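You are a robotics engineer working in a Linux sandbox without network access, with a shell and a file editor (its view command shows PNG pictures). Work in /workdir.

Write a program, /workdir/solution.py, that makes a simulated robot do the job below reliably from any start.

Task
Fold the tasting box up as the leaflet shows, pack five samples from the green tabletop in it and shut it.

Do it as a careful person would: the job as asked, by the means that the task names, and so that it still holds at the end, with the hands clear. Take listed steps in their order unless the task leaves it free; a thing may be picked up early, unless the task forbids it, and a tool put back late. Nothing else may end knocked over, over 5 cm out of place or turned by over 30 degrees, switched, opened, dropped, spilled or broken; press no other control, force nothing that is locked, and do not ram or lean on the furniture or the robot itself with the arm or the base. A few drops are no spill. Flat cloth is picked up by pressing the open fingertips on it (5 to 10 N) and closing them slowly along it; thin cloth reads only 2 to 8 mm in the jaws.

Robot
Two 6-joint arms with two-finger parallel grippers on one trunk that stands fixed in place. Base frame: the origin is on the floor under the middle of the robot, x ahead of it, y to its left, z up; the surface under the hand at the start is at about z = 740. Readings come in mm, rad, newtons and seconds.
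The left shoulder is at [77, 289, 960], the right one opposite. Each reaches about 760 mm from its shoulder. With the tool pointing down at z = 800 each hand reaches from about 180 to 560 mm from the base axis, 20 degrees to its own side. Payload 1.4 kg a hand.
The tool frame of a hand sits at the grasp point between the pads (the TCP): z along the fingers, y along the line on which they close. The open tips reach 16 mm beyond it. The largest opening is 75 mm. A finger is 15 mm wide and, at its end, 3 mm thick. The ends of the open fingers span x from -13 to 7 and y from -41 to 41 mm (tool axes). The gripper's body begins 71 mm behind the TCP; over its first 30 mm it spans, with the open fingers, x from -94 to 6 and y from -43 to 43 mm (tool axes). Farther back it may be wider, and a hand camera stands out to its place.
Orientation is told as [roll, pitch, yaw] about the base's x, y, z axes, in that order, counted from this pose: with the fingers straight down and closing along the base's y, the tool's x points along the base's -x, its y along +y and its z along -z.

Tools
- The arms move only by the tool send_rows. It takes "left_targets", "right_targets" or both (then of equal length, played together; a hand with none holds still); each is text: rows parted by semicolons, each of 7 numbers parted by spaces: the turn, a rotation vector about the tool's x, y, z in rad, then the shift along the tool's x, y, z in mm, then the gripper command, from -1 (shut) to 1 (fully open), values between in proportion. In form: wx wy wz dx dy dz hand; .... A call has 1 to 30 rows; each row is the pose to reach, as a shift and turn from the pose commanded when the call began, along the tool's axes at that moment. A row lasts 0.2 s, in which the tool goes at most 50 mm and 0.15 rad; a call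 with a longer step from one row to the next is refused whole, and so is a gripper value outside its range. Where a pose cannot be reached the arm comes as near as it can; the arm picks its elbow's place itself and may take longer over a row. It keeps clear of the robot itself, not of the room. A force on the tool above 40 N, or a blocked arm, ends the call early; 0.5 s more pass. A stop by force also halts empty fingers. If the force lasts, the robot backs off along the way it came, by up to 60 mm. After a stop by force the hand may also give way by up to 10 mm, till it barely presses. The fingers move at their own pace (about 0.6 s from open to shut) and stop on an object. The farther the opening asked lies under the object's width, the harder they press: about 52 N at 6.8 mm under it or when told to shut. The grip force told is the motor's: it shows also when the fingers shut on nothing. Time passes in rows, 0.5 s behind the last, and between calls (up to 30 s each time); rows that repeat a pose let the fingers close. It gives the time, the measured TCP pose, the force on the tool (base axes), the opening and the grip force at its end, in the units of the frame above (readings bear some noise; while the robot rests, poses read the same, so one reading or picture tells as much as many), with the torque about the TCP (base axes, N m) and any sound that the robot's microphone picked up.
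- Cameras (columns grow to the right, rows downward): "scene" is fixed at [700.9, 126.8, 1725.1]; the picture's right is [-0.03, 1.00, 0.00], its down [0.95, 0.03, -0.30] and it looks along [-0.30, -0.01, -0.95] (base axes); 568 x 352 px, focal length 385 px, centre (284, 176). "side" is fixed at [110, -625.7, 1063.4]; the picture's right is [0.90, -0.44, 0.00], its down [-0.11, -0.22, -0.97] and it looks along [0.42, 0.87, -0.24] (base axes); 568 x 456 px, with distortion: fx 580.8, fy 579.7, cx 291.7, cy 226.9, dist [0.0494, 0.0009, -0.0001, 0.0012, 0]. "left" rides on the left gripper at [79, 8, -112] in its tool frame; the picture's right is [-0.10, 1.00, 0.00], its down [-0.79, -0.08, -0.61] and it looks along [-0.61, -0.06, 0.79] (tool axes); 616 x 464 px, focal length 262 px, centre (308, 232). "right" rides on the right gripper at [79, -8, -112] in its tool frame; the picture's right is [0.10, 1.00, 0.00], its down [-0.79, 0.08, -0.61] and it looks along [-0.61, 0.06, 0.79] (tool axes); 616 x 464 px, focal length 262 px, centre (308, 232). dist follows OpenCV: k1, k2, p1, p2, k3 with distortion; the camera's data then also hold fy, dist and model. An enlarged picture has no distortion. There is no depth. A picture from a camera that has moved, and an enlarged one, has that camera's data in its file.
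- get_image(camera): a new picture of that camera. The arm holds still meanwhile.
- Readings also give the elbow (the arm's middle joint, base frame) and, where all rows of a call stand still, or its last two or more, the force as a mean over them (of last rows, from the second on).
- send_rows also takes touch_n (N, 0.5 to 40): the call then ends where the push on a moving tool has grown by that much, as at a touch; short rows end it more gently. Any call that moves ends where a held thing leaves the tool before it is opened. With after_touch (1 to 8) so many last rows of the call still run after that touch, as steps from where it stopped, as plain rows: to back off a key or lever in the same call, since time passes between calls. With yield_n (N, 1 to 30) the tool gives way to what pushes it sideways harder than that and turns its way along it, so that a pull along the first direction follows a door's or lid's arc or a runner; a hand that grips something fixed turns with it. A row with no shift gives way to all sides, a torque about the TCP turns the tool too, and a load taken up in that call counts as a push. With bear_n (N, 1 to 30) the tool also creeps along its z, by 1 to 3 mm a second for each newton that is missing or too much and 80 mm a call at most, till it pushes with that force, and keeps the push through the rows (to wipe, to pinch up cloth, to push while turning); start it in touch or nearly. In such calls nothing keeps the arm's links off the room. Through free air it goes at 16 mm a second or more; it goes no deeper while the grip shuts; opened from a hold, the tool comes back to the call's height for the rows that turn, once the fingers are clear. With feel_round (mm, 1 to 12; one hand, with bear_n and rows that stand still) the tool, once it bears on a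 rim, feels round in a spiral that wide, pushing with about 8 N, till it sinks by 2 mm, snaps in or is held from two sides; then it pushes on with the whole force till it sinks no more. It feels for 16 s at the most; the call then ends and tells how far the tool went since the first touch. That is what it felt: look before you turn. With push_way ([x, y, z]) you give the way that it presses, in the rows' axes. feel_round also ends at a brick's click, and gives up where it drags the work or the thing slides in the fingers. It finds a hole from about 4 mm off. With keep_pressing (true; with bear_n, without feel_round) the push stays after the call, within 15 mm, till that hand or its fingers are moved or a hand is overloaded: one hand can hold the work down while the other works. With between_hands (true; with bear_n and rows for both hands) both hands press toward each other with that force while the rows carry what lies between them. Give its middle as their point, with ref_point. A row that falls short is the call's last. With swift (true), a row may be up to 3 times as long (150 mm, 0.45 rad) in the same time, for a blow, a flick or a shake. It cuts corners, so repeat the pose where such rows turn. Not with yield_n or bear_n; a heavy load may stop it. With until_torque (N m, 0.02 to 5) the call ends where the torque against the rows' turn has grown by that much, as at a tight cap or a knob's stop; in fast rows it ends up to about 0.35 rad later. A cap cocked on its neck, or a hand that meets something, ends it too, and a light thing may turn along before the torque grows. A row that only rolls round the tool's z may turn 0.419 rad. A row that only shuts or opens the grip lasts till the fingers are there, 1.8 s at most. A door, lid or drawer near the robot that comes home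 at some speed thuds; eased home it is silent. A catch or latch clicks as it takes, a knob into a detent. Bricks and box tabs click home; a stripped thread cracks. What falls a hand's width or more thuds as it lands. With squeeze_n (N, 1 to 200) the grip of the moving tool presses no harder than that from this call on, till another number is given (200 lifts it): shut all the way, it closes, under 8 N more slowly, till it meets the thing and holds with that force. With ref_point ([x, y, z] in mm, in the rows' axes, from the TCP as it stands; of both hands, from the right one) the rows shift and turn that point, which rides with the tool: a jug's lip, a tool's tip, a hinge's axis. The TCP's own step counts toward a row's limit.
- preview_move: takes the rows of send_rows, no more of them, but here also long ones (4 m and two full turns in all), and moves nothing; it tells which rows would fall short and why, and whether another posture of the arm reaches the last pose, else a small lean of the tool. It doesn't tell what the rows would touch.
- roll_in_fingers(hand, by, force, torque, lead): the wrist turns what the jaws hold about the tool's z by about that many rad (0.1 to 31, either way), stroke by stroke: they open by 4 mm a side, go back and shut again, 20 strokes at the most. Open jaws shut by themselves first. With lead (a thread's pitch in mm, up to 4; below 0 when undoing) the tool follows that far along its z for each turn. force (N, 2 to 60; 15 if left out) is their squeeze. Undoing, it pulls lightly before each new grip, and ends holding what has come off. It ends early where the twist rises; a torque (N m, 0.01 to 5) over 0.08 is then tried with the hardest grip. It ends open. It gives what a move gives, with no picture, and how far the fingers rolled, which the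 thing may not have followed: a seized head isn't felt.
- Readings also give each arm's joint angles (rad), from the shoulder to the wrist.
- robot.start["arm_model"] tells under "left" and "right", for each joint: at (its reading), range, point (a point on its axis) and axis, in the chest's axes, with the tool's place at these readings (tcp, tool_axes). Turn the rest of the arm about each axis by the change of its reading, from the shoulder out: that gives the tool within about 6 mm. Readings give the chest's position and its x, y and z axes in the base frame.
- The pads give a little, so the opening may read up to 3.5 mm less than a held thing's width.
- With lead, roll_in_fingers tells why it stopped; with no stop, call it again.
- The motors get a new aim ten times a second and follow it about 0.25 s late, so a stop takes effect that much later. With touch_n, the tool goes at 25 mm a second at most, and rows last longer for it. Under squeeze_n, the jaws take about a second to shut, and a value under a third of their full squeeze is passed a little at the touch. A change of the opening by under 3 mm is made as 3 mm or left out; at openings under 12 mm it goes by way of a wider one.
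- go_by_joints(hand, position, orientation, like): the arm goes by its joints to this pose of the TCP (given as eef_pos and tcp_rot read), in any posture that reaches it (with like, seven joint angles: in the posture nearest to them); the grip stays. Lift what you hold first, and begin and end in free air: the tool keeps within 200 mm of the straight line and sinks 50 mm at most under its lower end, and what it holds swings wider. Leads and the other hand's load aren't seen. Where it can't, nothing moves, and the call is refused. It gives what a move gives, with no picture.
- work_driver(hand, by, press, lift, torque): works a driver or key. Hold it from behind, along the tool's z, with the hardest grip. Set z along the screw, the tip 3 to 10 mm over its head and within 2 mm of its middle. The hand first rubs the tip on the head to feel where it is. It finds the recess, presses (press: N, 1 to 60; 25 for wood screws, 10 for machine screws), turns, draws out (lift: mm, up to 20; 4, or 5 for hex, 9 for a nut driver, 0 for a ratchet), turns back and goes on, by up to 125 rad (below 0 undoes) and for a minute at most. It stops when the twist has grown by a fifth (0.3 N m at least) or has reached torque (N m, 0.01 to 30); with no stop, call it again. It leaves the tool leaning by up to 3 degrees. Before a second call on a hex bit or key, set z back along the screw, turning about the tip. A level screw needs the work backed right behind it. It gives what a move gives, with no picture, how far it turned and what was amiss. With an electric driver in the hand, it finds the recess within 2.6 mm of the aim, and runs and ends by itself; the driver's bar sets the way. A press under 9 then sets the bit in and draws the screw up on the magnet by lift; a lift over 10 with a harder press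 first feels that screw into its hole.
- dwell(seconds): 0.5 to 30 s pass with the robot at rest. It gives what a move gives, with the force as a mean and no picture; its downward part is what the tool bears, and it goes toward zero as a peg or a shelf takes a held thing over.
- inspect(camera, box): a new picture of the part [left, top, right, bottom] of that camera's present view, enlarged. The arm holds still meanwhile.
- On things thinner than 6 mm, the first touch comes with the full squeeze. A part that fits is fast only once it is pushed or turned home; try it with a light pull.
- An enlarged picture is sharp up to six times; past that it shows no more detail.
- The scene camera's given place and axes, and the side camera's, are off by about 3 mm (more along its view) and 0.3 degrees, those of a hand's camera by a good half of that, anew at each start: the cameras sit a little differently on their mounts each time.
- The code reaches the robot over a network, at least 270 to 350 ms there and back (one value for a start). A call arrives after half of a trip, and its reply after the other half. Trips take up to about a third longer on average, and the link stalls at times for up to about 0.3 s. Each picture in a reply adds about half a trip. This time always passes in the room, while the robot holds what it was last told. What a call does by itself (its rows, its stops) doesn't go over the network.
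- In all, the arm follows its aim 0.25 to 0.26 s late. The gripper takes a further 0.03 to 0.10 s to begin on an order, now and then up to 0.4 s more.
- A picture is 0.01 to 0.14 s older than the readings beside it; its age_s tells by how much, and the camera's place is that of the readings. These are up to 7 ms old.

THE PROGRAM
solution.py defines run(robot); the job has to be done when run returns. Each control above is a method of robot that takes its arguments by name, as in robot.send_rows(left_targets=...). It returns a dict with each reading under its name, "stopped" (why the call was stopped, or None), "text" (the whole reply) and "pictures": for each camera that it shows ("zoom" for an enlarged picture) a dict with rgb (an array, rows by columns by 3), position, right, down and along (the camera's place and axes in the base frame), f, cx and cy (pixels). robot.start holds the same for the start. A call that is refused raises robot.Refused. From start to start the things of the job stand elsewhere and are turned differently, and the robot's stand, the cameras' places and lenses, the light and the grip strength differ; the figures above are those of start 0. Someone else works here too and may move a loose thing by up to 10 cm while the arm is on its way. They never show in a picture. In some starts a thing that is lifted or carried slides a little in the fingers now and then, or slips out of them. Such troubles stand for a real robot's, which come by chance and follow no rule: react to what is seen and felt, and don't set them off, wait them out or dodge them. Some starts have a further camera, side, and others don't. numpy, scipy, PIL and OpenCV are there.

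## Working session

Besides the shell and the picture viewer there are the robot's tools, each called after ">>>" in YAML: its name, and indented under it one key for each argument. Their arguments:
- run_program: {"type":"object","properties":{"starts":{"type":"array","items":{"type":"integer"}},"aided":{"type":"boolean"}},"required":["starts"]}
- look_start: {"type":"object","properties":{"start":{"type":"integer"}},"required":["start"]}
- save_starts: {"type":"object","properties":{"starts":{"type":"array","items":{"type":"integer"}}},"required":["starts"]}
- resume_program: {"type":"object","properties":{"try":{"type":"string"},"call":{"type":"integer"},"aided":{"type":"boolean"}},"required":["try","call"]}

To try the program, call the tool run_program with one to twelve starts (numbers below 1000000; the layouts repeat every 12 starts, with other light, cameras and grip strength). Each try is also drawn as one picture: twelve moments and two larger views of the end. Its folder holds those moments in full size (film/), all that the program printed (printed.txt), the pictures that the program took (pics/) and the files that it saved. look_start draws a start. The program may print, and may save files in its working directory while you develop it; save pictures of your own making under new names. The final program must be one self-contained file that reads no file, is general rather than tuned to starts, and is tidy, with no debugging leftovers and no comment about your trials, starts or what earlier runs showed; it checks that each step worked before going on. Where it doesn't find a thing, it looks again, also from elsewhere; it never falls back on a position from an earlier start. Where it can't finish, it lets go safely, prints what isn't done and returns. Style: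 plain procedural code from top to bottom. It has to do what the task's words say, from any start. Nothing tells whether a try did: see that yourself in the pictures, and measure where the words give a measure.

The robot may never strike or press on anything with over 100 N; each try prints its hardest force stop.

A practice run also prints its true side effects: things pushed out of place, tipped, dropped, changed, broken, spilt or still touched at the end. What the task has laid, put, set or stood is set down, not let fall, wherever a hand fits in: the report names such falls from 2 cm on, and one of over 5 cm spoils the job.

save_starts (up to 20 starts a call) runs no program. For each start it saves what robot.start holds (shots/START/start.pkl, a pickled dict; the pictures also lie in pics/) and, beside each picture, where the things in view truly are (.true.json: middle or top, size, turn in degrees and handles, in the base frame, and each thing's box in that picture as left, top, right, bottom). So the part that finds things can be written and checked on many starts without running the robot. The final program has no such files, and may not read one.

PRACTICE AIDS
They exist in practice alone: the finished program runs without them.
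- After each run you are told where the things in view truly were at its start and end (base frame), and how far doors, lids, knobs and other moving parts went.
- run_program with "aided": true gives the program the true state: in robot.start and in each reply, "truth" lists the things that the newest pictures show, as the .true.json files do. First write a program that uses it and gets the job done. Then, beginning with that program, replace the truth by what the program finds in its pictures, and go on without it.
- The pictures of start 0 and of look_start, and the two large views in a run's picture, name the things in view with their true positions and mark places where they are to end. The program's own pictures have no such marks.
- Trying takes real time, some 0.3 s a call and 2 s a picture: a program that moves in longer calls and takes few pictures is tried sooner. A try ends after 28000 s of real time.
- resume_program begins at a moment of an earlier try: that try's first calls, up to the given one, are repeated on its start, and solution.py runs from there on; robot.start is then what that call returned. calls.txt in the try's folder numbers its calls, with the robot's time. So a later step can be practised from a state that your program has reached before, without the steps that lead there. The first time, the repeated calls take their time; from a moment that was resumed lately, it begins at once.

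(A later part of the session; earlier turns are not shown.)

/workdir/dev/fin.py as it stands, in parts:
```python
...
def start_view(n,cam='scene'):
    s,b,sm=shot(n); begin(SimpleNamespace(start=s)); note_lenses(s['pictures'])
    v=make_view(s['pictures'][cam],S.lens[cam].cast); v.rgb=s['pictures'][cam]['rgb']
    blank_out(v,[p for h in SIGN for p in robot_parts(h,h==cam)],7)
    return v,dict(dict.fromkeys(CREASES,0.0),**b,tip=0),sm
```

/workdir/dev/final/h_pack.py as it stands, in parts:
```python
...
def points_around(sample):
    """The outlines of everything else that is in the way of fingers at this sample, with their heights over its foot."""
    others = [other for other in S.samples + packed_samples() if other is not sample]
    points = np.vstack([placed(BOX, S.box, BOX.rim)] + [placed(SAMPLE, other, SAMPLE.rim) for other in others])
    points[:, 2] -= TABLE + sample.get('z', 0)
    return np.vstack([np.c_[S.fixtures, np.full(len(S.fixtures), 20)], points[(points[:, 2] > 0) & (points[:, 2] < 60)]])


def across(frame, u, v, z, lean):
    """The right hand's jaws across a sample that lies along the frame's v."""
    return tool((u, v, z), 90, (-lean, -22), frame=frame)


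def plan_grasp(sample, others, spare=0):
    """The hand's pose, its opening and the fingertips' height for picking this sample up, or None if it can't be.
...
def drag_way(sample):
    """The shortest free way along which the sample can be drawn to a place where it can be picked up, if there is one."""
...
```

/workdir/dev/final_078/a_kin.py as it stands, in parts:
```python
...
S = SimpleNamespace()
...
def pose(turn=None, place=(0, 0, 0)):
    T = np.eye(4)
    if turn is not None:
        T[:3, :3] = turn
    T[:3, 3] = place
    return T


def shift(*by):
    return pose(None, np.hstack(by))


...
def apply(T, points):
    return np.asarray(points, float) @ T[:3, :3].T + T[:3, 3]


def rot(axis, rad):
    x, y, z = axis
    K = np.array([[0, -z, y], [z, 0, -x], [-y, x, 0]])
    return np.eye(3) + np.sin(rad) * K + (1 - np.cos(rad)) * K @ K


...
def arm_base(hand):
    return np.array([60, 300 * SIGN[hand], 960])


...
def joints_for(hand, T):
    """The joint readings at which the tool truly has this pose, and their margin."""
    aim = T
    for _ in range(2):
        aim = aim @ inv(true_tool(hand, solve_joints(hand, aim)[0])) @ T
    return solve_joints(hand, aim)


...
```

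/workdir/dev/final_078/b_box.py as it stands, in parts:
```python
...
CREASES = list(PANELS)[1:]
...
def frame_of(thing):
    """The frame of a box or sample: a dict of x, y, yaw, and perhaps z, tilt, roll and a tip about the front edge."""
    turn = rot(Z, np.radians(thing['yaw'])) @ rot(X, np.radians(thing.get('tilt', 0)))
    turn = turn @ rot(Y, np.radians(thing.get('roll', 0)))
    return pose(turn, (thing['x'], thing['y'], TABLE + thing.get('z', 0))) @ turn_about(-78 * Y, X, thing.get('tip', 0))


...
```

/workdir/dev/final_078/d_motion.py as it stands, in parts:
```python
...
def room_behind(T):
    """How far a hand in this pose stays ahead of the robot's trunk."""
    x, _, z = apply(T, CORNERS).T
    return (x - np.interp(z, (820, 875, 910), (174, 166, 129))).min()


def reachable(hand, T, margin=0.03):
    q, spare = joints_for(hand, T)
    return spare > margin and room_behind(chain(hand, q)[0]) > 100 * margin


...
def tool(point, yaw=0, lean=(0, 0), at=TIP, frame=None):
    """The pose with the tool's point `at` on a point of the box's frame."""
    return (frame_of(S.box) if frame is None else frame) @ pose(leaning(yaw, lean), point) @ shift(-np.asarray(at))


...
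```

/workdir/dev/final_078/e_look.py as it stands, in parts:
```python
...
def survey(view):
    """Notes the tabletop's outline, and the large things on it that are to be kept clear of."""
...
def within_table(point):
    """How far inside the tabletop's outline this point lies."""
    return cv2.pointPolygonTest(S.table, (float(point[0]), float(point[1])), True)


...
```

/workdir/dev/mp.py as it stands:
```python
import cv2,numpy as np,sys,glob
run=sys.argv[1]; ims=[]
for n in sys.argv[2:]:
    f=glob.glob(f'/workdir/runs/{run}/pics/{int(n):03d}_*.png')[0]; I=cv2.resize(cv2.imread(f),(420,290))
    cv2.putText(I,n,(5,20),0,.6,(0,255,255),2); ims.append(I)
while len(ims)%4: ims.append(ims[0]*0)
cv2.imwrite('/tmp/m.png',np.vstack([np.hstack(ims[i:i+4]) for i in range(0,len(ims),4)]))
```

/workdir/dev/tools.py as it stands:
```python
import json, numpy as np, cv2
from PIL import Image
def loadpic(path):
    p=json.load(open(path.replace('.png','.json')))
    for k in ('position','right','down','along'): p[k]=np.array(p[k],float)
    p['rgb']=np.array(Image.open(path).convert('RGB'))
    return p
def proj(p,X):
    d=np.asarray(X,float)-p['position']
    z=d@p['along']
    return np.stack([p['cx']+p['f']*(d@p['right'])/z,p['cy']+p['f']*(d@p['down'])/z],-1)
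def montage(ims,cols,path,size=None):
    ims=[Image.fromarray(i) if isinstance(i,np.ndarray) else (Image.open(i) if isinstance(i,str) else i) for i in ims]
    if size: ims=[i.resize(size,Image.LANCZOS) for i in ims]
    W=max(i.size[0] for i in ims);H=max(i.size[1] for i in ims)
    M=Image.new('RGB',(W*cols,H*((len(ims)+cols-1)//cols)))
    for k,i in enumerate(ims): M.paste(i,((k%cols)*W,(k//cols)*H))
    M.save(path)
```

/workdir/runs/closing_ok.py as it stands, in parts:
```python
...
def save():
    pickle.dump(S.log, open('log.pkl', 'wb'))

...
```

```bash
cd /workdir; python3 - <<'E'
import glob
from PIL import Image, ImageDraw
ims=[]
for s in [1019]+list(range(1024,1035)):
    f=sorted(glob.glob(f'runs/078_start{s}/pics/*_zoom.png'))[-1]
    im=Image.open(f).convert('RGB').resize((480,298)); ImageDraw.Draw(im).text((4,4),str(s),fill='red'); ims.append(im)
M=Image.new('RGB',(480*4,298*3))
for i,im in enumerate(ims): M.paste(im,(i%4*480,i//4*298))
M.save('/tmp/m.png')
E
uniq -c runs/078_start1034/printed.txt | cut -c1-200; tail -115 runs/078_start1034/calls.txt | awk '{printf "%s:%s:%s ",$1,$2,$4}'; echo; ls runs/078_start1034/pics | grep png | tail -66 | tr '\n' ' '
```

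```text
      1 packing the samples: stopped in row 6 (right hand): the held thing left the tool; the commanded pose is now the measured one; looking again
      1 packing the samples: stopped in row 5 (right hand): the held thing left the tool; the commanded pose is now the measured one; looking again
     31 packing the samples: the right hand cannot reach there; looking again
      1 Stopped (packing the samples). Not done: packing the samples, shutting the lid
341:902.8:send_rows 342:903.1:inspect 343:903.7:inspect 344:910.5:send_rows 345:910.8:inspect 346:911.3:get_image 347:913.2:send_rows 348:918.2:send_rows 349:921.0:send_rows 350:923.8:send_rows 351:924.1:inspect 352:925.4:go_by_joints 353:930.9:send_rows 354:931.2:inspect 355:931.7:inspect 356:938.5:send_rows 357:938.8:inspect 358:939.3:get_image 359:941.2:send_rows 360:946.4:send_rows 361:949.2:send_rows 362:951.8:send_rows 363:952.1:inspect 364:953.4:go_by_joints 365:958.7:send_rows 366:959.0:inspect 367:959.5:inspect 368:966.0:send_rows 369:966.3:inspect 370:966.9:get_image 371:968.7:send_rows 372:973.9:send_rows 373:978.4:send_rows 374:978.7:inspect 375:980.9:send_rows 376:982.3:send_rows 377:983.7:send_rows 378:985.5:send_rows 379:989.0:send_rows 380:992.6:send_rows 381:992.9:inspect 382:993.5:get_image 383:995.3:send_rows 384:1000.1:send_rows 385:1004.0:send_rows 386:1004.3:inspect 387:1006.5:send_rows 388:1007.9:send_rows 389:1009.4:send_rows 390:1010.8:send_rows 391:1012.6:send_rows 392:1016.1:send_rows 393:1019.0:send_rows 394:1019.3:inspect 395:1019.9:get_image 396:1021.7:send_rows 397:1023.1:send_rows 398:1024.5:send_rows 399:1026.0:send_rows 400:1031.2:send_rows 401:1034.6:send_rows 402:1034.9:inspect 403:1037.2:send_rows 404:1038.6:send_rows 405:1040.0:send_rows 406:1041.8:send_rows 407:1045.2:send_rows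 408:1047.9:send_rows 409:1048.2:inspect 410:1048.7:get_image 411:1050.6:send_rows 412:1052.0:send_rows 413:1053.4:send_rows 414:1054.8:send_rows 415:1060.3:send_rows 416:1063.9:send_rows 417:1064.2:inspect 418:1066.4:send_rows 419:1067.9:send_rows 420:1069.3:send_rows 421:1071.2:send_rows 422:1074.6:send_rows 423:1077.4:send_rows 424:1077.7:inspect 425:1080.7:send_rows 426:1081.0:inspect 427:1081.7:inspect 428:1082.3:inspect 429:1083.0:inspect 430:1083.7:inspect 431:1084.4:inspect 432:1085.0:inspect 433:1085.7:inspect 434:1086.4:inspect 435:1087.1:inspect 436:1087.8:inspect 437:1088.4:inspect 438:1089.1:inspect 439:1089.8:inspect 440:1090.5:inspect 441:1091.1:inspect 442:1091.8:inspect 443:1092.5:inspect 444:1093.2:inspect 445:1093.9:inspect 446:1094.6:inspect 447:1095.3:inspect 448:1096.0:inspect 449:1096.6:inspect 450:1097.3:inspect 451:1098.0:inspect 452:1098.7:inspect 453:1099.4:inspect 454:1100.1:inspect 455:1100.8:inspect 
359_zoom.png 361_zoom.png 365_left.png 366_zoom.png 373_zoom.png 375_zoom.png 377_left.png 378_zoom.png 381_left.png 382_zoom.png 389_zoom.png 392_zoom.png 393_zoom.png 395_zoom.png 396_right.png 402_zoom.png 405_zoom.png 406_zoom.png 408_zoom.png 409_right.png 414_zoom.png 417_zoom.png 418_zoom.png 420_zoom.png 421_right.png 426_zoom.png 433_zoom.png 434_right.png 438_zoom.png 446_zoom.png 447_right.png 455_zoom.png 462_zoom.png 463_right.png 470_zoom.png 477_zoom.png 480_zoom.png 481_zoom.png 482_zoom.png 483_zoom.png 484_zoom.png 485_zoom.png 486_zoom.png 487_zoom.png 488_zoom.png 489_zoom.png 490_zoom.png 491_zoom.png 492_zoom.png 493_zoom.png 494_zoom.png 495_zoom.png 496_zoom.png 497_zoom.png 498_zoom.png 499_zoom.png 500_zoom.png 501_zoom.png 502_zoom.png 503_zoom.png 504_zoom.png 505_zoom.png 506_zoom.png 507_zoom.png 508_zoom.png 509_zoom.png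 
```

View /tmp/m.png

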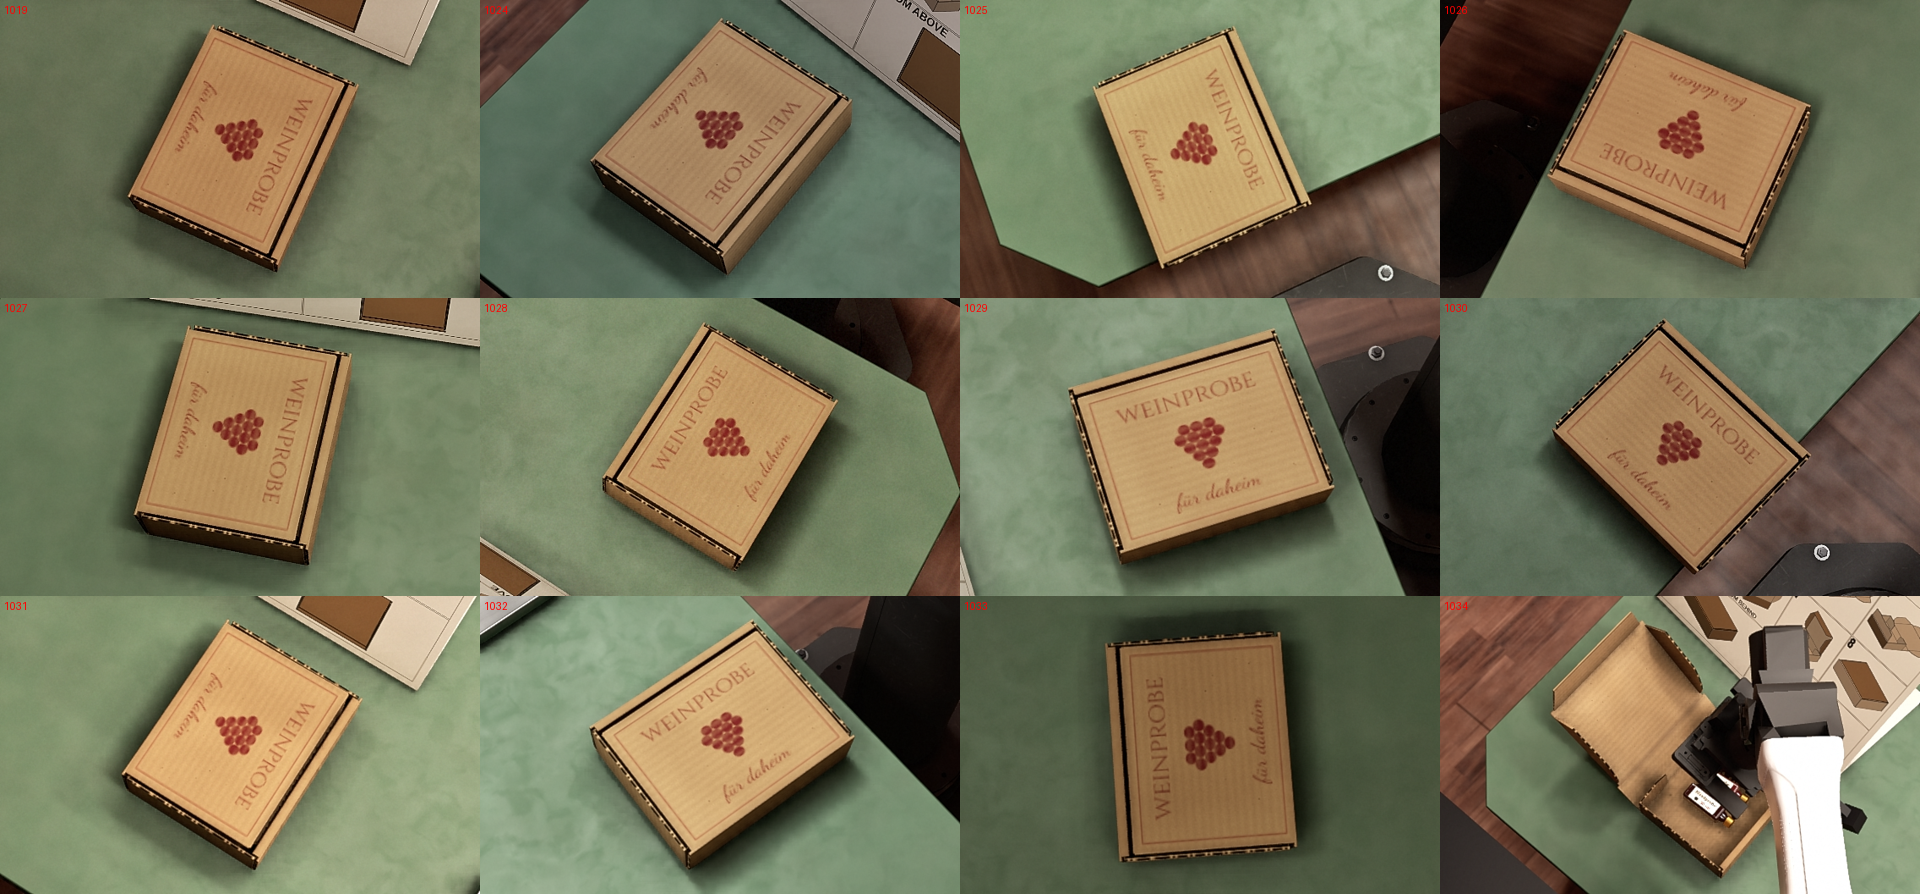

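View /workdir/runs/078_start1034/film.png

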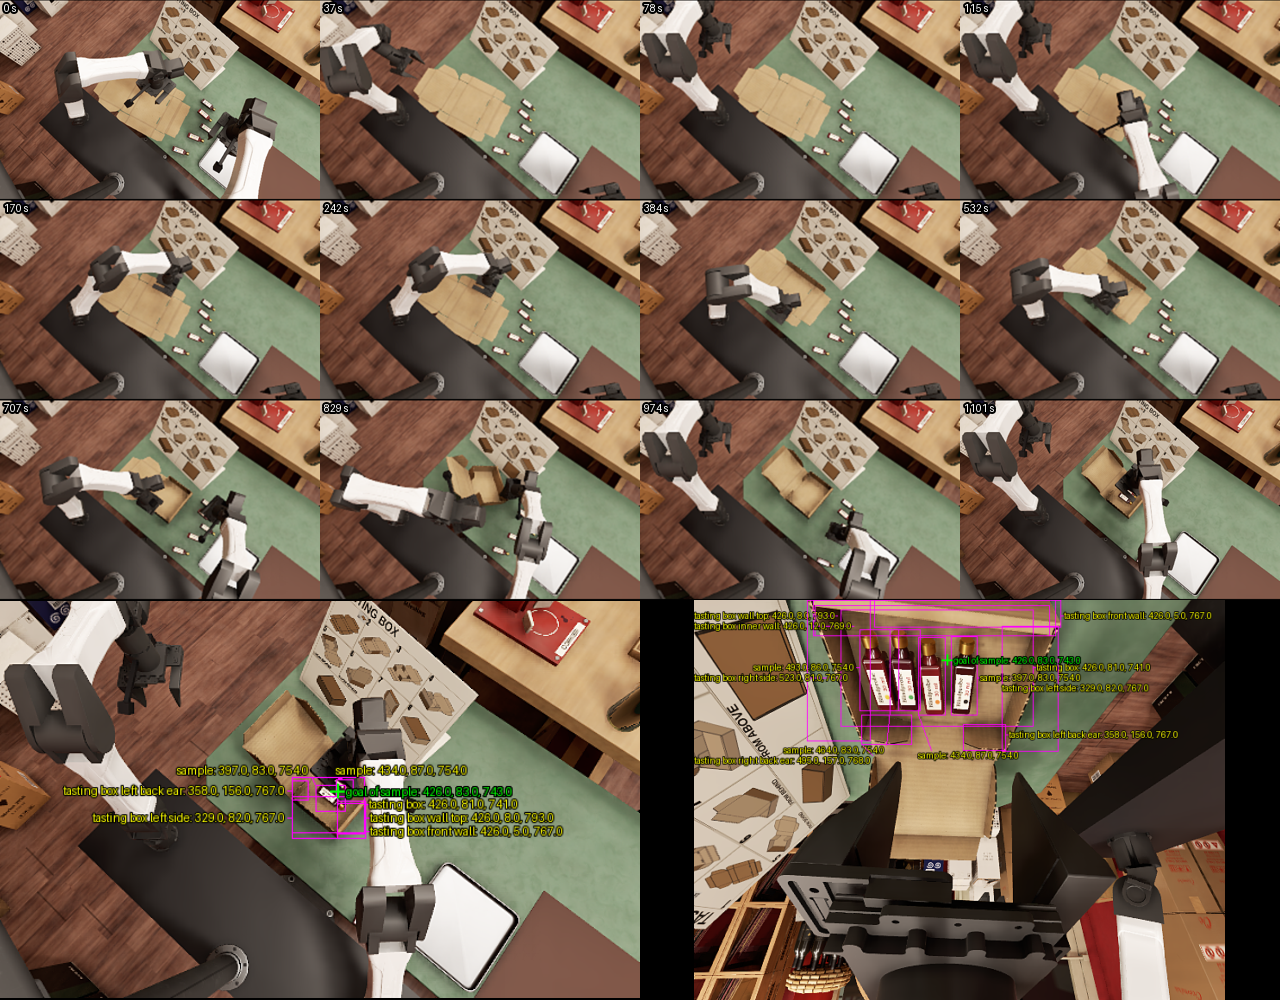

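```bash
cd /workdir; cat > dev/t_near.py <<'E'
exec(open('/workdir/dev/fin.py').read())
v,b,sm=start_view(10); S.box=b; survey(v)
ang={n:90 for n in CREASES}; ang.update(top=83,inner=97,back=42,lid=0,flap=45)
S.box=dict(ang,x=426,y=81,yaw=0,tip=0); S.packed=[]
print('table',S.table[:,0].round().tolist())
for x,y,yaw in ((242,-139,20),(213,-190,17),(213,-190,-163)):
    s=dict(x=x,y=y,yaw=yaw); S.samples=[s]
    p=plan_grasp(s,points_around(s)); print(s,'within',within_table((x,y)),'plan',p and (p[0][:3,3],p[1],p[2]), 'plan-4', plan_grasp(s,points_around(s),-4) is not None,'drag',drag_way(s))
    frame=pose(rot(Z,np.radians((yaw+135)%180-135)),apply(frame_of(s),(0,0,0)))
    for lean in (-30,-20,-10,0,10):
        print('  lean',lean,[ (round(joints_for(R,shift(0,0,up)@across(frame,0,0,8,lean))[1],2), round(room_behind(shift(0,0,up)@across(frame,0,0,8,lean)))) for up in (0,45,70,92)])
E
python3 dev/t_near.py; python3 dev/mp.py 078_start1034 393 396 402 406 409 414 418 421 426; cat dev/final/a_kin.py | sed -n 60,183p
```

```text
table [[848.0, 458.0], [427.0, 458.0], [342.0, 373.0], [342.0, -435.0], [427.0, -520.0], [848.0, -520.0]]
{'x': 242, 'y': -139, 'yaw': 20} within -100.0 plan (array([ 247.44, -146.32,  763.76]), np.float64(55.0), np.float64(10.275324885840584)) plan-4 True drag (165, array([ 1.  , -0.06]))
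  lean -30 [(np.float64(0.55), 34), (np.float64(0.41), 34), (np.float64(0.32), 37), (np.float64(0.25), 40)]
  lean -20 [(np.float64(0.63), 25), (np.float64(0.62), 31), (np.float64(0.52), 33), (np.float64(0.44), 36)]
  lean -10 [(np.float64(0.69), 8), (np.float64(0.69), 28), (np.float64(0.69), 29), (np.float64(0.63), 33)]
  lean 0 [(np.float64(0.52), -8), (np.float64(0.58), 10), (np.float64(0.63), 27), (np.float64(0.69), 30)]
  lean 10 [(np.float64(0.33), -23), (np.float64(0.4), -16), (np.float64(0.46), 11), (np.float64(0.52), 20)]
{'x': 213, 'y': -190, 'yaw': 17} within -129.0 plan None plan-4 False drag (225, array([0.81, 0.58]))
  lean -30 [(np.float64(0.5), 5), (np.float64(0.48), 5), (np.float64(0.38), 8), (np.float64(0.3), 11)]
  lean -20 [(np.float64(0.55), -2), (np.float64(0.55), 1), (np.float64(0.55), 3), (np.float64(0.45), 7)]
  lean -10 [(np.float64(0.5), -19), (np.float64(0.56), -1), (np.float64(0.6), 0), (np.float64(0.6), 3)]
  lean 0 [(np.float64(0.32), -35), (np.float64(0.4), -17), (np.float64(0.45), -3), (np.float64(0.51), 1)]
  lean 10 [(np.float64(0.14), -50), (np.float64(0.23), -43), (np.float64(0.3), -16), (np.float64(0.37), -7)]
{'x': 213, 'y': -190, 'yaw': -163} within -129.0 plan None plan-4 False drag (225, array([0.81, 0.58]))
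  lean -30 [(np.float64(0.5), 5), (np.float64(0.48), 5), (np.float64(0.38), 8), (np.float64(0.3), 11)]
  lean -20 [(np.float64(0.55), -2), (np.float64(0.55), 1), (np.float64(0.55), 3), (np.float64(0.45), 7)]
  lean -10 [(np.float64(0.5), -19), (np.float64(0.56), -1), (np.float64(0.6), 0), (np.float64(0.6), 3)]
  lean 0 [(np.float64(0.32), -35), (np.float64(0.4), -17), (np.float64(0.45), -3), (np.float64(0.51), 1)]
  lean 10 [(np.float64(0.14), -50), (np.float64(0.23), -43), (np.float64(0.3), -16), (np.float64(0.37), -7)]
    return pose(turn, point - turn @ point)


def from_vector(x):
    return pose(Rotation.from_rotvec(x[:3]).as_matrix(), x[3:6])


def turn_vector(T):
    return Rotation.from_matrix(T[:3, :3]).as_rotvec()


def blend(A, B, part, at=(0, 0, 0)):
    """The pose that far from A to B, with the tool's point `at` on a straight line."""
    turn = A[:3, :3] @ Rotation.from_rotvec(turn_vector(inv(A) @ B) * part).as_matrix()
    return pose(turn, (1 - part) * apply(A, at) + part * apply(B, at) - turn @ at)


def steps(A, B, mm, rad):
    D = inv(A) @ B
    return int(max(1, np.ceil(np.linalg.norm(D[:3, 3]) / mm), np.ceil(np.linalg.norm(turn_vector(D)) / rad)))


# ---------------------------------------------------------------- the arms

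JOINT_LOW = np.array([-2.583, -1.536, 0.035, -1.536, 0.035, -2.059])
JOINT_HIGH = np.array([3.019, 2.059, 3.054, 1.536, 3.107, 2.059])
JOINT_ZERO = np.array([0, 0, np.pi / 2, 0, np.pi / 2, 0])
JOINT_PLACES = np.array([[0, 0, 0], [20, 0, 0], [20, 0, 264], [265, 0, 324], [339, 0, 324], [339, 0, 324.0]])
TOOL_AT_ZERO = pose(rot(Y, np.pi / 2), (505.3, 0, 280))
LINK_KG = np.array([0, 1.47, 0.98, 0.47, 0.4, 0.7])


def arm_base(hand):
    return np.array([60, 300 * SIGN[hand], 960])


def chain(hand, q):
    """The tool's pose for these joint angles, and a point and the direction of each joint's axis."""
    s = SIGN[hand]
    T, places, axes = shift(arm_base(hand)), [], []
    for place, axis, rad in zip(JOINT_PLACES, (-s * Z, Y, Y, Y, s * Z, -s * X), q - JOINT_ZERO):
        places.append(apply(T, place))
        axes.append(T[:3, :3] @ axis)
        T = T @ turn_about(place, axis, np.degrees(rad))
    return T @ TOOL_AT_ZERO, np.array(places), np.array(axes)


def jacobian(hand, q):
    T, places, axes = chain(hand, q)
    return np.vstack([np.cross(axes, T[:3, 3] - places).T, axes.T])


def weight_torques(hand, q):
    T, places, axes = chain(hand, q)
    middles = np.vstack([places[0], (places[1:4] + places[2:5]) / 2, places[4] + np.outer([10, 80], T[:3, 2])])
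    levers = np.cumsum((LINK_KG[:, None] * middles)[::-1], 0)[::-1] - np.cumsum(LINK_KG[::-1])[::-1, None] * places
    return (np.cross(levers, -9.81e-3 * Z) * axes).sum(1)


def solve_joints(hand, T):
    """Elbow-up joint angles for a tool pose, and how far (rad, or mm / 100) they stay within the arm's limits."""
    s = SIGN[hand]
    wrist = T[:3, 3] - 166.3 * T[:3, 2] - 44 * T[:3, 0] - arm_base(hand)
    bearing = np.arctan2(wrist[1], wrist[0])
    turn = rot(Z, -bearing) @ T[:3, :3]
    swing = np.arcsin(np.clip(turn[1, 2], -1, 1))
    pitch = (np.arctan2(-turn[2, 2], turn[0, 2]) + np.pi / 2) % (2 * np.pi) - np.pi / 2
    x = rot(Z, -swing) @ rot(Y, -pitch) @ turn[:, 0]
    out, up = np.hypot(*wrist[:2]) - 20 - 74 * np.cos(pitch), wrist[2] + 74 * np.sin(pitch)
    upper, fore, span = 264.0, np.hypot(245, 60), np.hypot(out, up)
    bend = np.arccos(np.clip((span ** 2 - upper ** 2 - fore ** 2) / (2 * upper * fore), -1, 1))
    shoulder = np.arctan2(out, up) - np.arctan2(fore * np.sin(bend), upper + fore * np.cos(bend))
    elbow = bend + np.arctan2(60, 245)
    q = np.array([-s * bearing, shoulder, elbow, pitch - shoulder - elbow + np.pi / 2, np.pi / 2 + s * swing,
                  -s * np.arctan2(x[1], -x[2])])
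    return q, min((q - JOINT_LOW).min(), (JOINT_HIGH - q).min(), (upper + fore - span) / 100)


# What sets the true hand apart from its reading, in mrad and mm: joint offsets, sag per N m of weight,
# backlash, the place of the arm's base, and the camera's place on its mount.
USUAL_ERRORS = np.r_[np.zeros(6), 0, 1, 1, 8, 17, 0, -3.7, -1.2, -0.8, -0.8, -0.8, -0.5, 0, -19, 0, 0, 0, -3, np.zeros(6)]
ERROR_SPREAD = np.r_[8, 10, 10, 30, 30, 30, 0.01, 1, 1, 5, 10, 0.01, [1] * 6, 8, 10, 8, 12, 10, 6, [3] * 3, [1.7] * 3]


def true_tool(hand, q, drag=0, errors=None):
    """Where the tool truly is at these joint readings; drag (-1 to 1) is the way each motor last pulled."""
    e = S.arm[hand].errors if errors is None else errors
    T = chain(hand, q + (e[:6] + e[6:12] * weight_torques(hand, q) + e[12:18] * drag) / 1000)[0]
    return shift(arm_base(hand)) @ from_vector(np.r_[e[18:21] / 1000, e[21:24]]) @ shift(-arm_base(hand)) @ T


def joints_for(hand, T):
    """The joint readings at which the tool truly has this pose, and their margin."""
    aim = T
    for _ in range(2):
        aim = aim @ inv(true_tool(hand, solve_joints(hand, aim)[0])) @ T
    return solve_joints(hand, aim)


def read_pose(reply, hand):
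    turn = Rotation.from_euler('xyz', reply[hand + '_tcp_rot']).as_matrix() @ DOWN
    return pose(turn, reply[hand + '_eef_pos'])


# ---------------------------------------------------------------- the hands' shape, in the tool's frame

TIP = np.array([-3.0, 0, 16])


def fingertip(side, width):
    return TIP + (0, side * width / 2, 0)


def block(xs, ys, zs):
    return np.array([(x, y, z) for x in xs for y in ys for z in zs], float)


def hand_parts(width):
    """The corners of convex parts: two fingers, their carriages, the body, the motor and the camera."""
    finger = np.vstack([block((-13, 7), (0, 3), [16]), block((-94, 6), (0, 23), [-49])])
    carriage = block((-94, 6), (0, 25), (-49, -65))
    parts = [(part + (0, width / 2, 0)) * (1, side, 1) for part in (finger, carriage) for side in (1, -1)]
    return parts + [block((-94, 6), (-43, 43), (-62, -80)), block((-74, -14), (-30, 30), (-80, -150)),
                    block((64, 94), (-22, 22), (-96, -128))]
```

View /tmp/m.png

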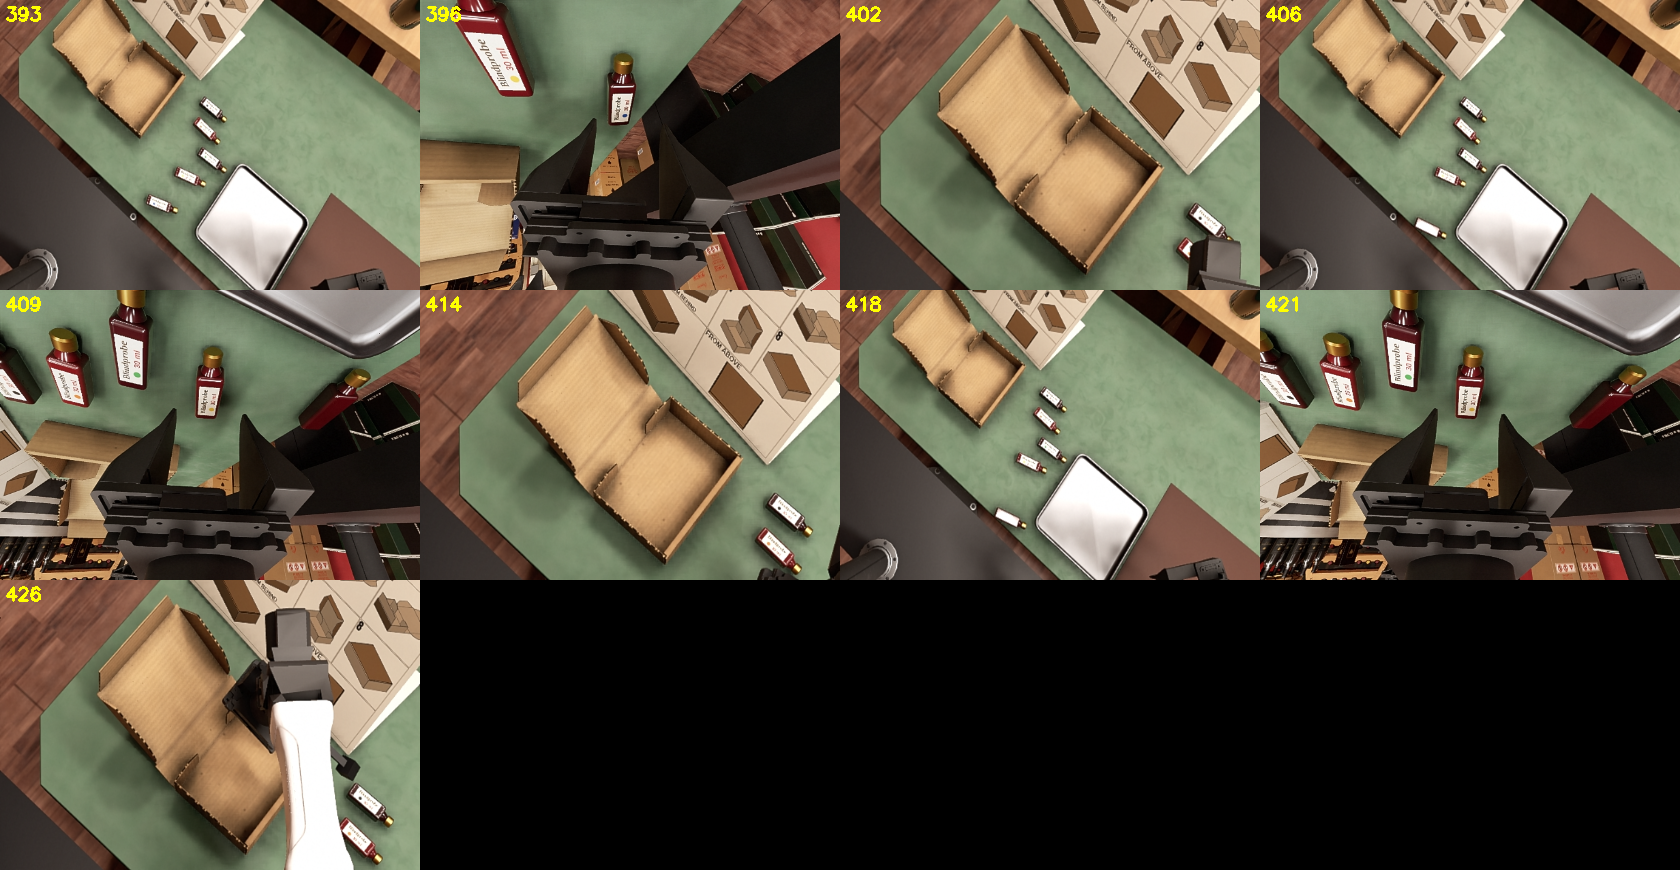

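```bash
cd /workdir; cat > dev/t_near.py <<'E'
exec(open('/workdir/dev/fin.py').read())
v,b,sm=start_view(10); S.box=b; survey(v)
ang={n:90 for n in CREASES}; ang.update(top=83,inner=97,back=42,lid=0,flap=45)
S.box=dict(ang,x=426,y=81,yaw=0,tip=0); S.packed=[]; S.fixtures=np.zeros((1,2))
S.table=np.array([[[200,-520]],[[850,-520]],[[850,460]],[[200,460]]],np.float32)
def turned(s,dy,most=14):
    yaw=(s['yaw']+135)%180-135+dy
    frame=pose(rot(Z,np.radians(yaw)),apply(frame_of(s),(0,0,0)))
    for lean in sorted(range(-most,most+1,2),key=abs):
        if all(reachable(R,shift(0,0,up)@across(frame,0,0,10,lean),0.07) for up in (0,70)): return lean
def dragpose(s,yaws=None):
    middle=apply(frame_of(s),(0,0,24)); outward=(middle-arm_base(R))[:2]; outward/=np.linalg.norm(outward)
    for lean in sorted(range(-30,64,2),key=abs):
      for dy in yaws or (0,):
        if all(reachable(R,tool(np.r_[middle[:2]+max(0,lean)/5*outward,middle[2]+up],np.degrees(np.arctan2(*outward[::-1]))-90+dy,-lean*outward,frame=np.eye(4)),0.05) for up in (-2,26)): return lean,dy
for x in (205,213,225,240):
  for y in (-40,-110,-190,-280):
    out=[]
    for yaw in (-75,-45,-15,0,17,40,70):
        s=dict(x=x,y=y,yaw=yaw); S.samples=[s]
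        out.append('P' if plan_grasp(s,points_around(s)) else 'T' if turned(s,-180) is not None or turned(s,180) is not None else '.')
    print(x,y,''.join(out),'drag',dragpose(s),dragpose(s,(0,30,60,90,120,150,180)))
E
python3 dev/t_near.py; python3 - <<'E'
import glob,json
for n in range(12):
    pass
E
```

```text
205 -40 ....... drag None None
205 -110 ....... drag None None
205 -190 ....... drag None (-26, 60)
205 -280 ....... drag None (-18, 60)
213 -40 ....... drag None (-26, 60)
213 -110 ....... drag None (-26, 60)
213 -190 ....... drag None (-16, 90)
213 -280 ....... drag None (-14, 120)
225 -40 ....... drag None (-20, 60)
225 -110 ....... drag (-26, 0) (-10, 90)
225 -190 ....... drag (-10, 0) (-10, 0)
225 -280 ....... drag (-14, 0) (-8, 30)
240 -40 ..PPP.. drag (-18, 0) (-2, 90)
240 -110 ..PPP.. drag (-10, 0) (-2, 120)
240 -190 ..PPP.. drag (0, 0) (0, 0)
240 -280 ..PPP.. drag (-2, 0) (0, 150)
```

```bash
cd /workdir && cmp solution.py solution_078.py && echo same && wc -l solution.py && python3 -m py_compile solution.py && echo compiles && grep -nE "open\(|pickle|np\.load|imread|imwrite|\.save\(|truth|environ|import " solution.py; echo ---; grep -niE "#.*(start [0-9]|trial|earlier run|debug|todo|try [0-9])" solution.py; echo ---; sed -n 1,60p solution.py
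```

```text
same
2346 solution.py
compiles
6:from copy import deepcopy
7:from types import SimpleNamespace
9:import cv2
10:import numpy as np
11:from scipy import ndimage
12:from scipy.optimize import least_squares
13:from scipy.spatial import cKDTree
14:from scipy.spatial.transform import Rotation
---
---
"""Folds the tasting box as its leaflet shows, packs five samples in it and shuts it.

Lengths are in mm. The box's frame has its origin under the middle of its floor, u along the front wall
(the 'near' end at -u, the 'far' end at +u), v from the front wall toward the lid, and z up.
"""
from copy import deepcopy
from types import SimpleNamespace

import cv2
import numpy as np
from scipy import ndimage
from scipy.optimize import least_squares
from scipy.spatial import cKDTree
from scipy.spatial.transform import Rotation

L, R = 'left', 'right'
SIGN = {L: 1.0, R: -1.0}
TABLE = 740.0
S = SimpleNamespace()


class Stuck(Exception):
    """A step that could not be done."""


# ---------------------------------------------------------------- poses

DOWN = np.diag([-1.0, 1.0, -1.0])
X, Y, Z = np.eye(3)


def pose(turn=None, place=(0, 0, 0)):
    T = np.eye(4)
    if turn is not None:
        T[:3, :3] = turn
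    T[:3, 3] = place
    return T


def shift(*by):
    return pose(None, np.hstack(by))


def inv(T):
    return pose(T[:3, :3].T, -T[:3, :3].T @ T[:3, 3])


def apply(T, points):
    return np.asarray(points, float) @ T[:3, :3].T + T[:3, 3]


def rot(axis, rad):
    x, y, z = axis
    K = np.array([[0, -z, y], [z, 0, -x], [-y, x, 0]])
    return np.eye(3) + np.sin(rad) * K + (1 - np.cos(rad)) * K @ K


def turn_about(point, axis, degrees):
    turn = rot(axis, np.radians(degrees))
    return pose(turn, point - turn @ point)
```

```bash
cd /workdir && ls -dt */ | head -20; ls -dt runs/* 2>/dev/null | head -15; ls -dt tries/* 2>/dev/null | head -15; grep -n "^def " solution.py | wc -l; sed -n '/^def run/,$p' solution.py
```

```text
__pycache__/
dev/
runs/
shots/
pics/
start0/
runs/078_start1026
runs/078_start1032
runs/078_start1030
runs/078_start1031
runs/078_start1025
runs/078_start1027
runs/078_start1019
runs/078_start1028
runs/078_start1034
runs/078_start1024
runs/078_start1033
runs/078_start1029
runs/077_start1019
runs/077_start1017
runs/077_start1016
195
def run(robot):
    begin(robot)
    note_lenses(robot.start['pictures'])
    for done, (_, step) in enumerate(STEPS):
        try:
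            do(step)
        except (Stuck, robot.Refused) as why:
            let_go()
            print(f'Stopped ({why}). Not done: ' + ', '.join(name for name, _ in STEPS[done:]))
            return
    print(f'The box is folded and shut, but {S.lost} of the samples could not be found.' if S.lost
          else 'The box is folded, packed and shut.')
```

```bash
cd /workdir && for s in 1019 1024 1025 1026 1027 1028 1029 1030 1031 1032 1033 1034; do echo "== $s"; cat runs/078_start$s/printed.txt | tail -12; done; ls runs/078_start1034
```

```text
== 1019
packing the samples: stopped in row 7 (right hand): the held thing left the tool; the commanded pose is now the measured one; looking again
The box is folded, packed and shut.
== 1024
raising the near side: stopped in row 6 (left hand): the force on the tool passed its limit at 40 N (the readings are from after the stop); the commanded pose is now the measured one; looking again
raising the near side: stopped in row 6 (left hand): the force on the tool passed its limit at 40 N (the readings are from after the stop); the commanded pose is now the measured one; looking again
packing the samples: stopped in row 5 (right hand): the held thing left the tool; the commanded pose is now the measured one; looking again
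The box is folded, packed and shut.
== 1025
packing the samples: stopped in row 6 (right hand): the held thing left the tool; the commanded pose is now the measured one; looking again
packing the samples: the sample is not where it was; looking again
The box is folded, packed and shut.
== 1026
raising the near side: stopped in row 5 (left hand): the force on the tool passed its limit at 40 N (the readings are from after the stop); the commanded pose is now the measured one; looking again
raising the near side: stopped in row 2 (left hand): the force on the tool passed its limit at 40 N (the readings are from after the stop); the commanded pose is now the measured one; looking again
raising the near side: stopped in row 18 (left hand): the force on the tool passed its limit at 40 N (the readings are from after the stop); the commanded pose is now the measured one; looking again
The box is folded, packed and shut.
== 1027
raising the far side: stopped in row 4 (left hand): the force on the tool passed its limit at 40 N (the readings are from after the stop); the commanded pose is now the measured one; looking again
raising the far side: stopped in row 8 (left hand): the force on the tool passed its limit at 40 N (the readings are from after the stop); the commanded pose is now the measured one; looking again
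raising the far side: stopped in row 8 (left hand): the force on the tool passed its limit at 40 N (the readings are from after the stop); the commanded pose is now the measured one; looking again
raising the near side: stopped in row 20 (left hand): the force on the tool passed its limit at 40 N (the readings are from after the stop); the commanded pose is now the measured one; looking again
The box is folded, packed and shut.
== 1028
The box is folded, packed and shut.
== 1029
raising the far side: stopped in row 8 (left hand): the force on the tool passed its limit at 40 N (the readings are from after the stop); the commanded pose is now the measured one; looking again
The box is folded, packed and shut.
== 1030
packing the samples: stopped in row 5 (right hand): the held thing left the tool; the commanded pose is now the measured one; looking again
The box is folded, packed and shut.
== 1031
raising the near side: stopped in row 6 (left hand): the held thing left the tool; the commanded pose is now the measured one; looking again
The box is folded, packed and shut.
== 1032
The box is folded, packed and shut.
== 1033
packing the samples: the sample is not where it was; looking again
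The box is folded, packed and shut.
== 1034
packing the samples: the right hand cannot reach there; looking again
packing the samples: the right hand cannot reach there; looking again
packing the samples: the right hand cannot reach there; looking again
packing the samples: the right hand cannot reach there; looking again
packing the samples: the right hand cannot reach there; looking again
packing the samples: the right hand cannot reach there; looking again
packing the samples: the right hand cannot reach there; looking again
packing the samples: the right hand cannot reach there; looking again
packing the samples: the right hand cannot reach there; looking again
packing the samples: the right hand cannot reach there; looking again
packing the samples: the right hand cannot reach there; looking again
Stopped (packing the samples). Not done: packing the samples, shutting the lid
calls.txt
film
film.png
pics
printed.txt
solution.py
```

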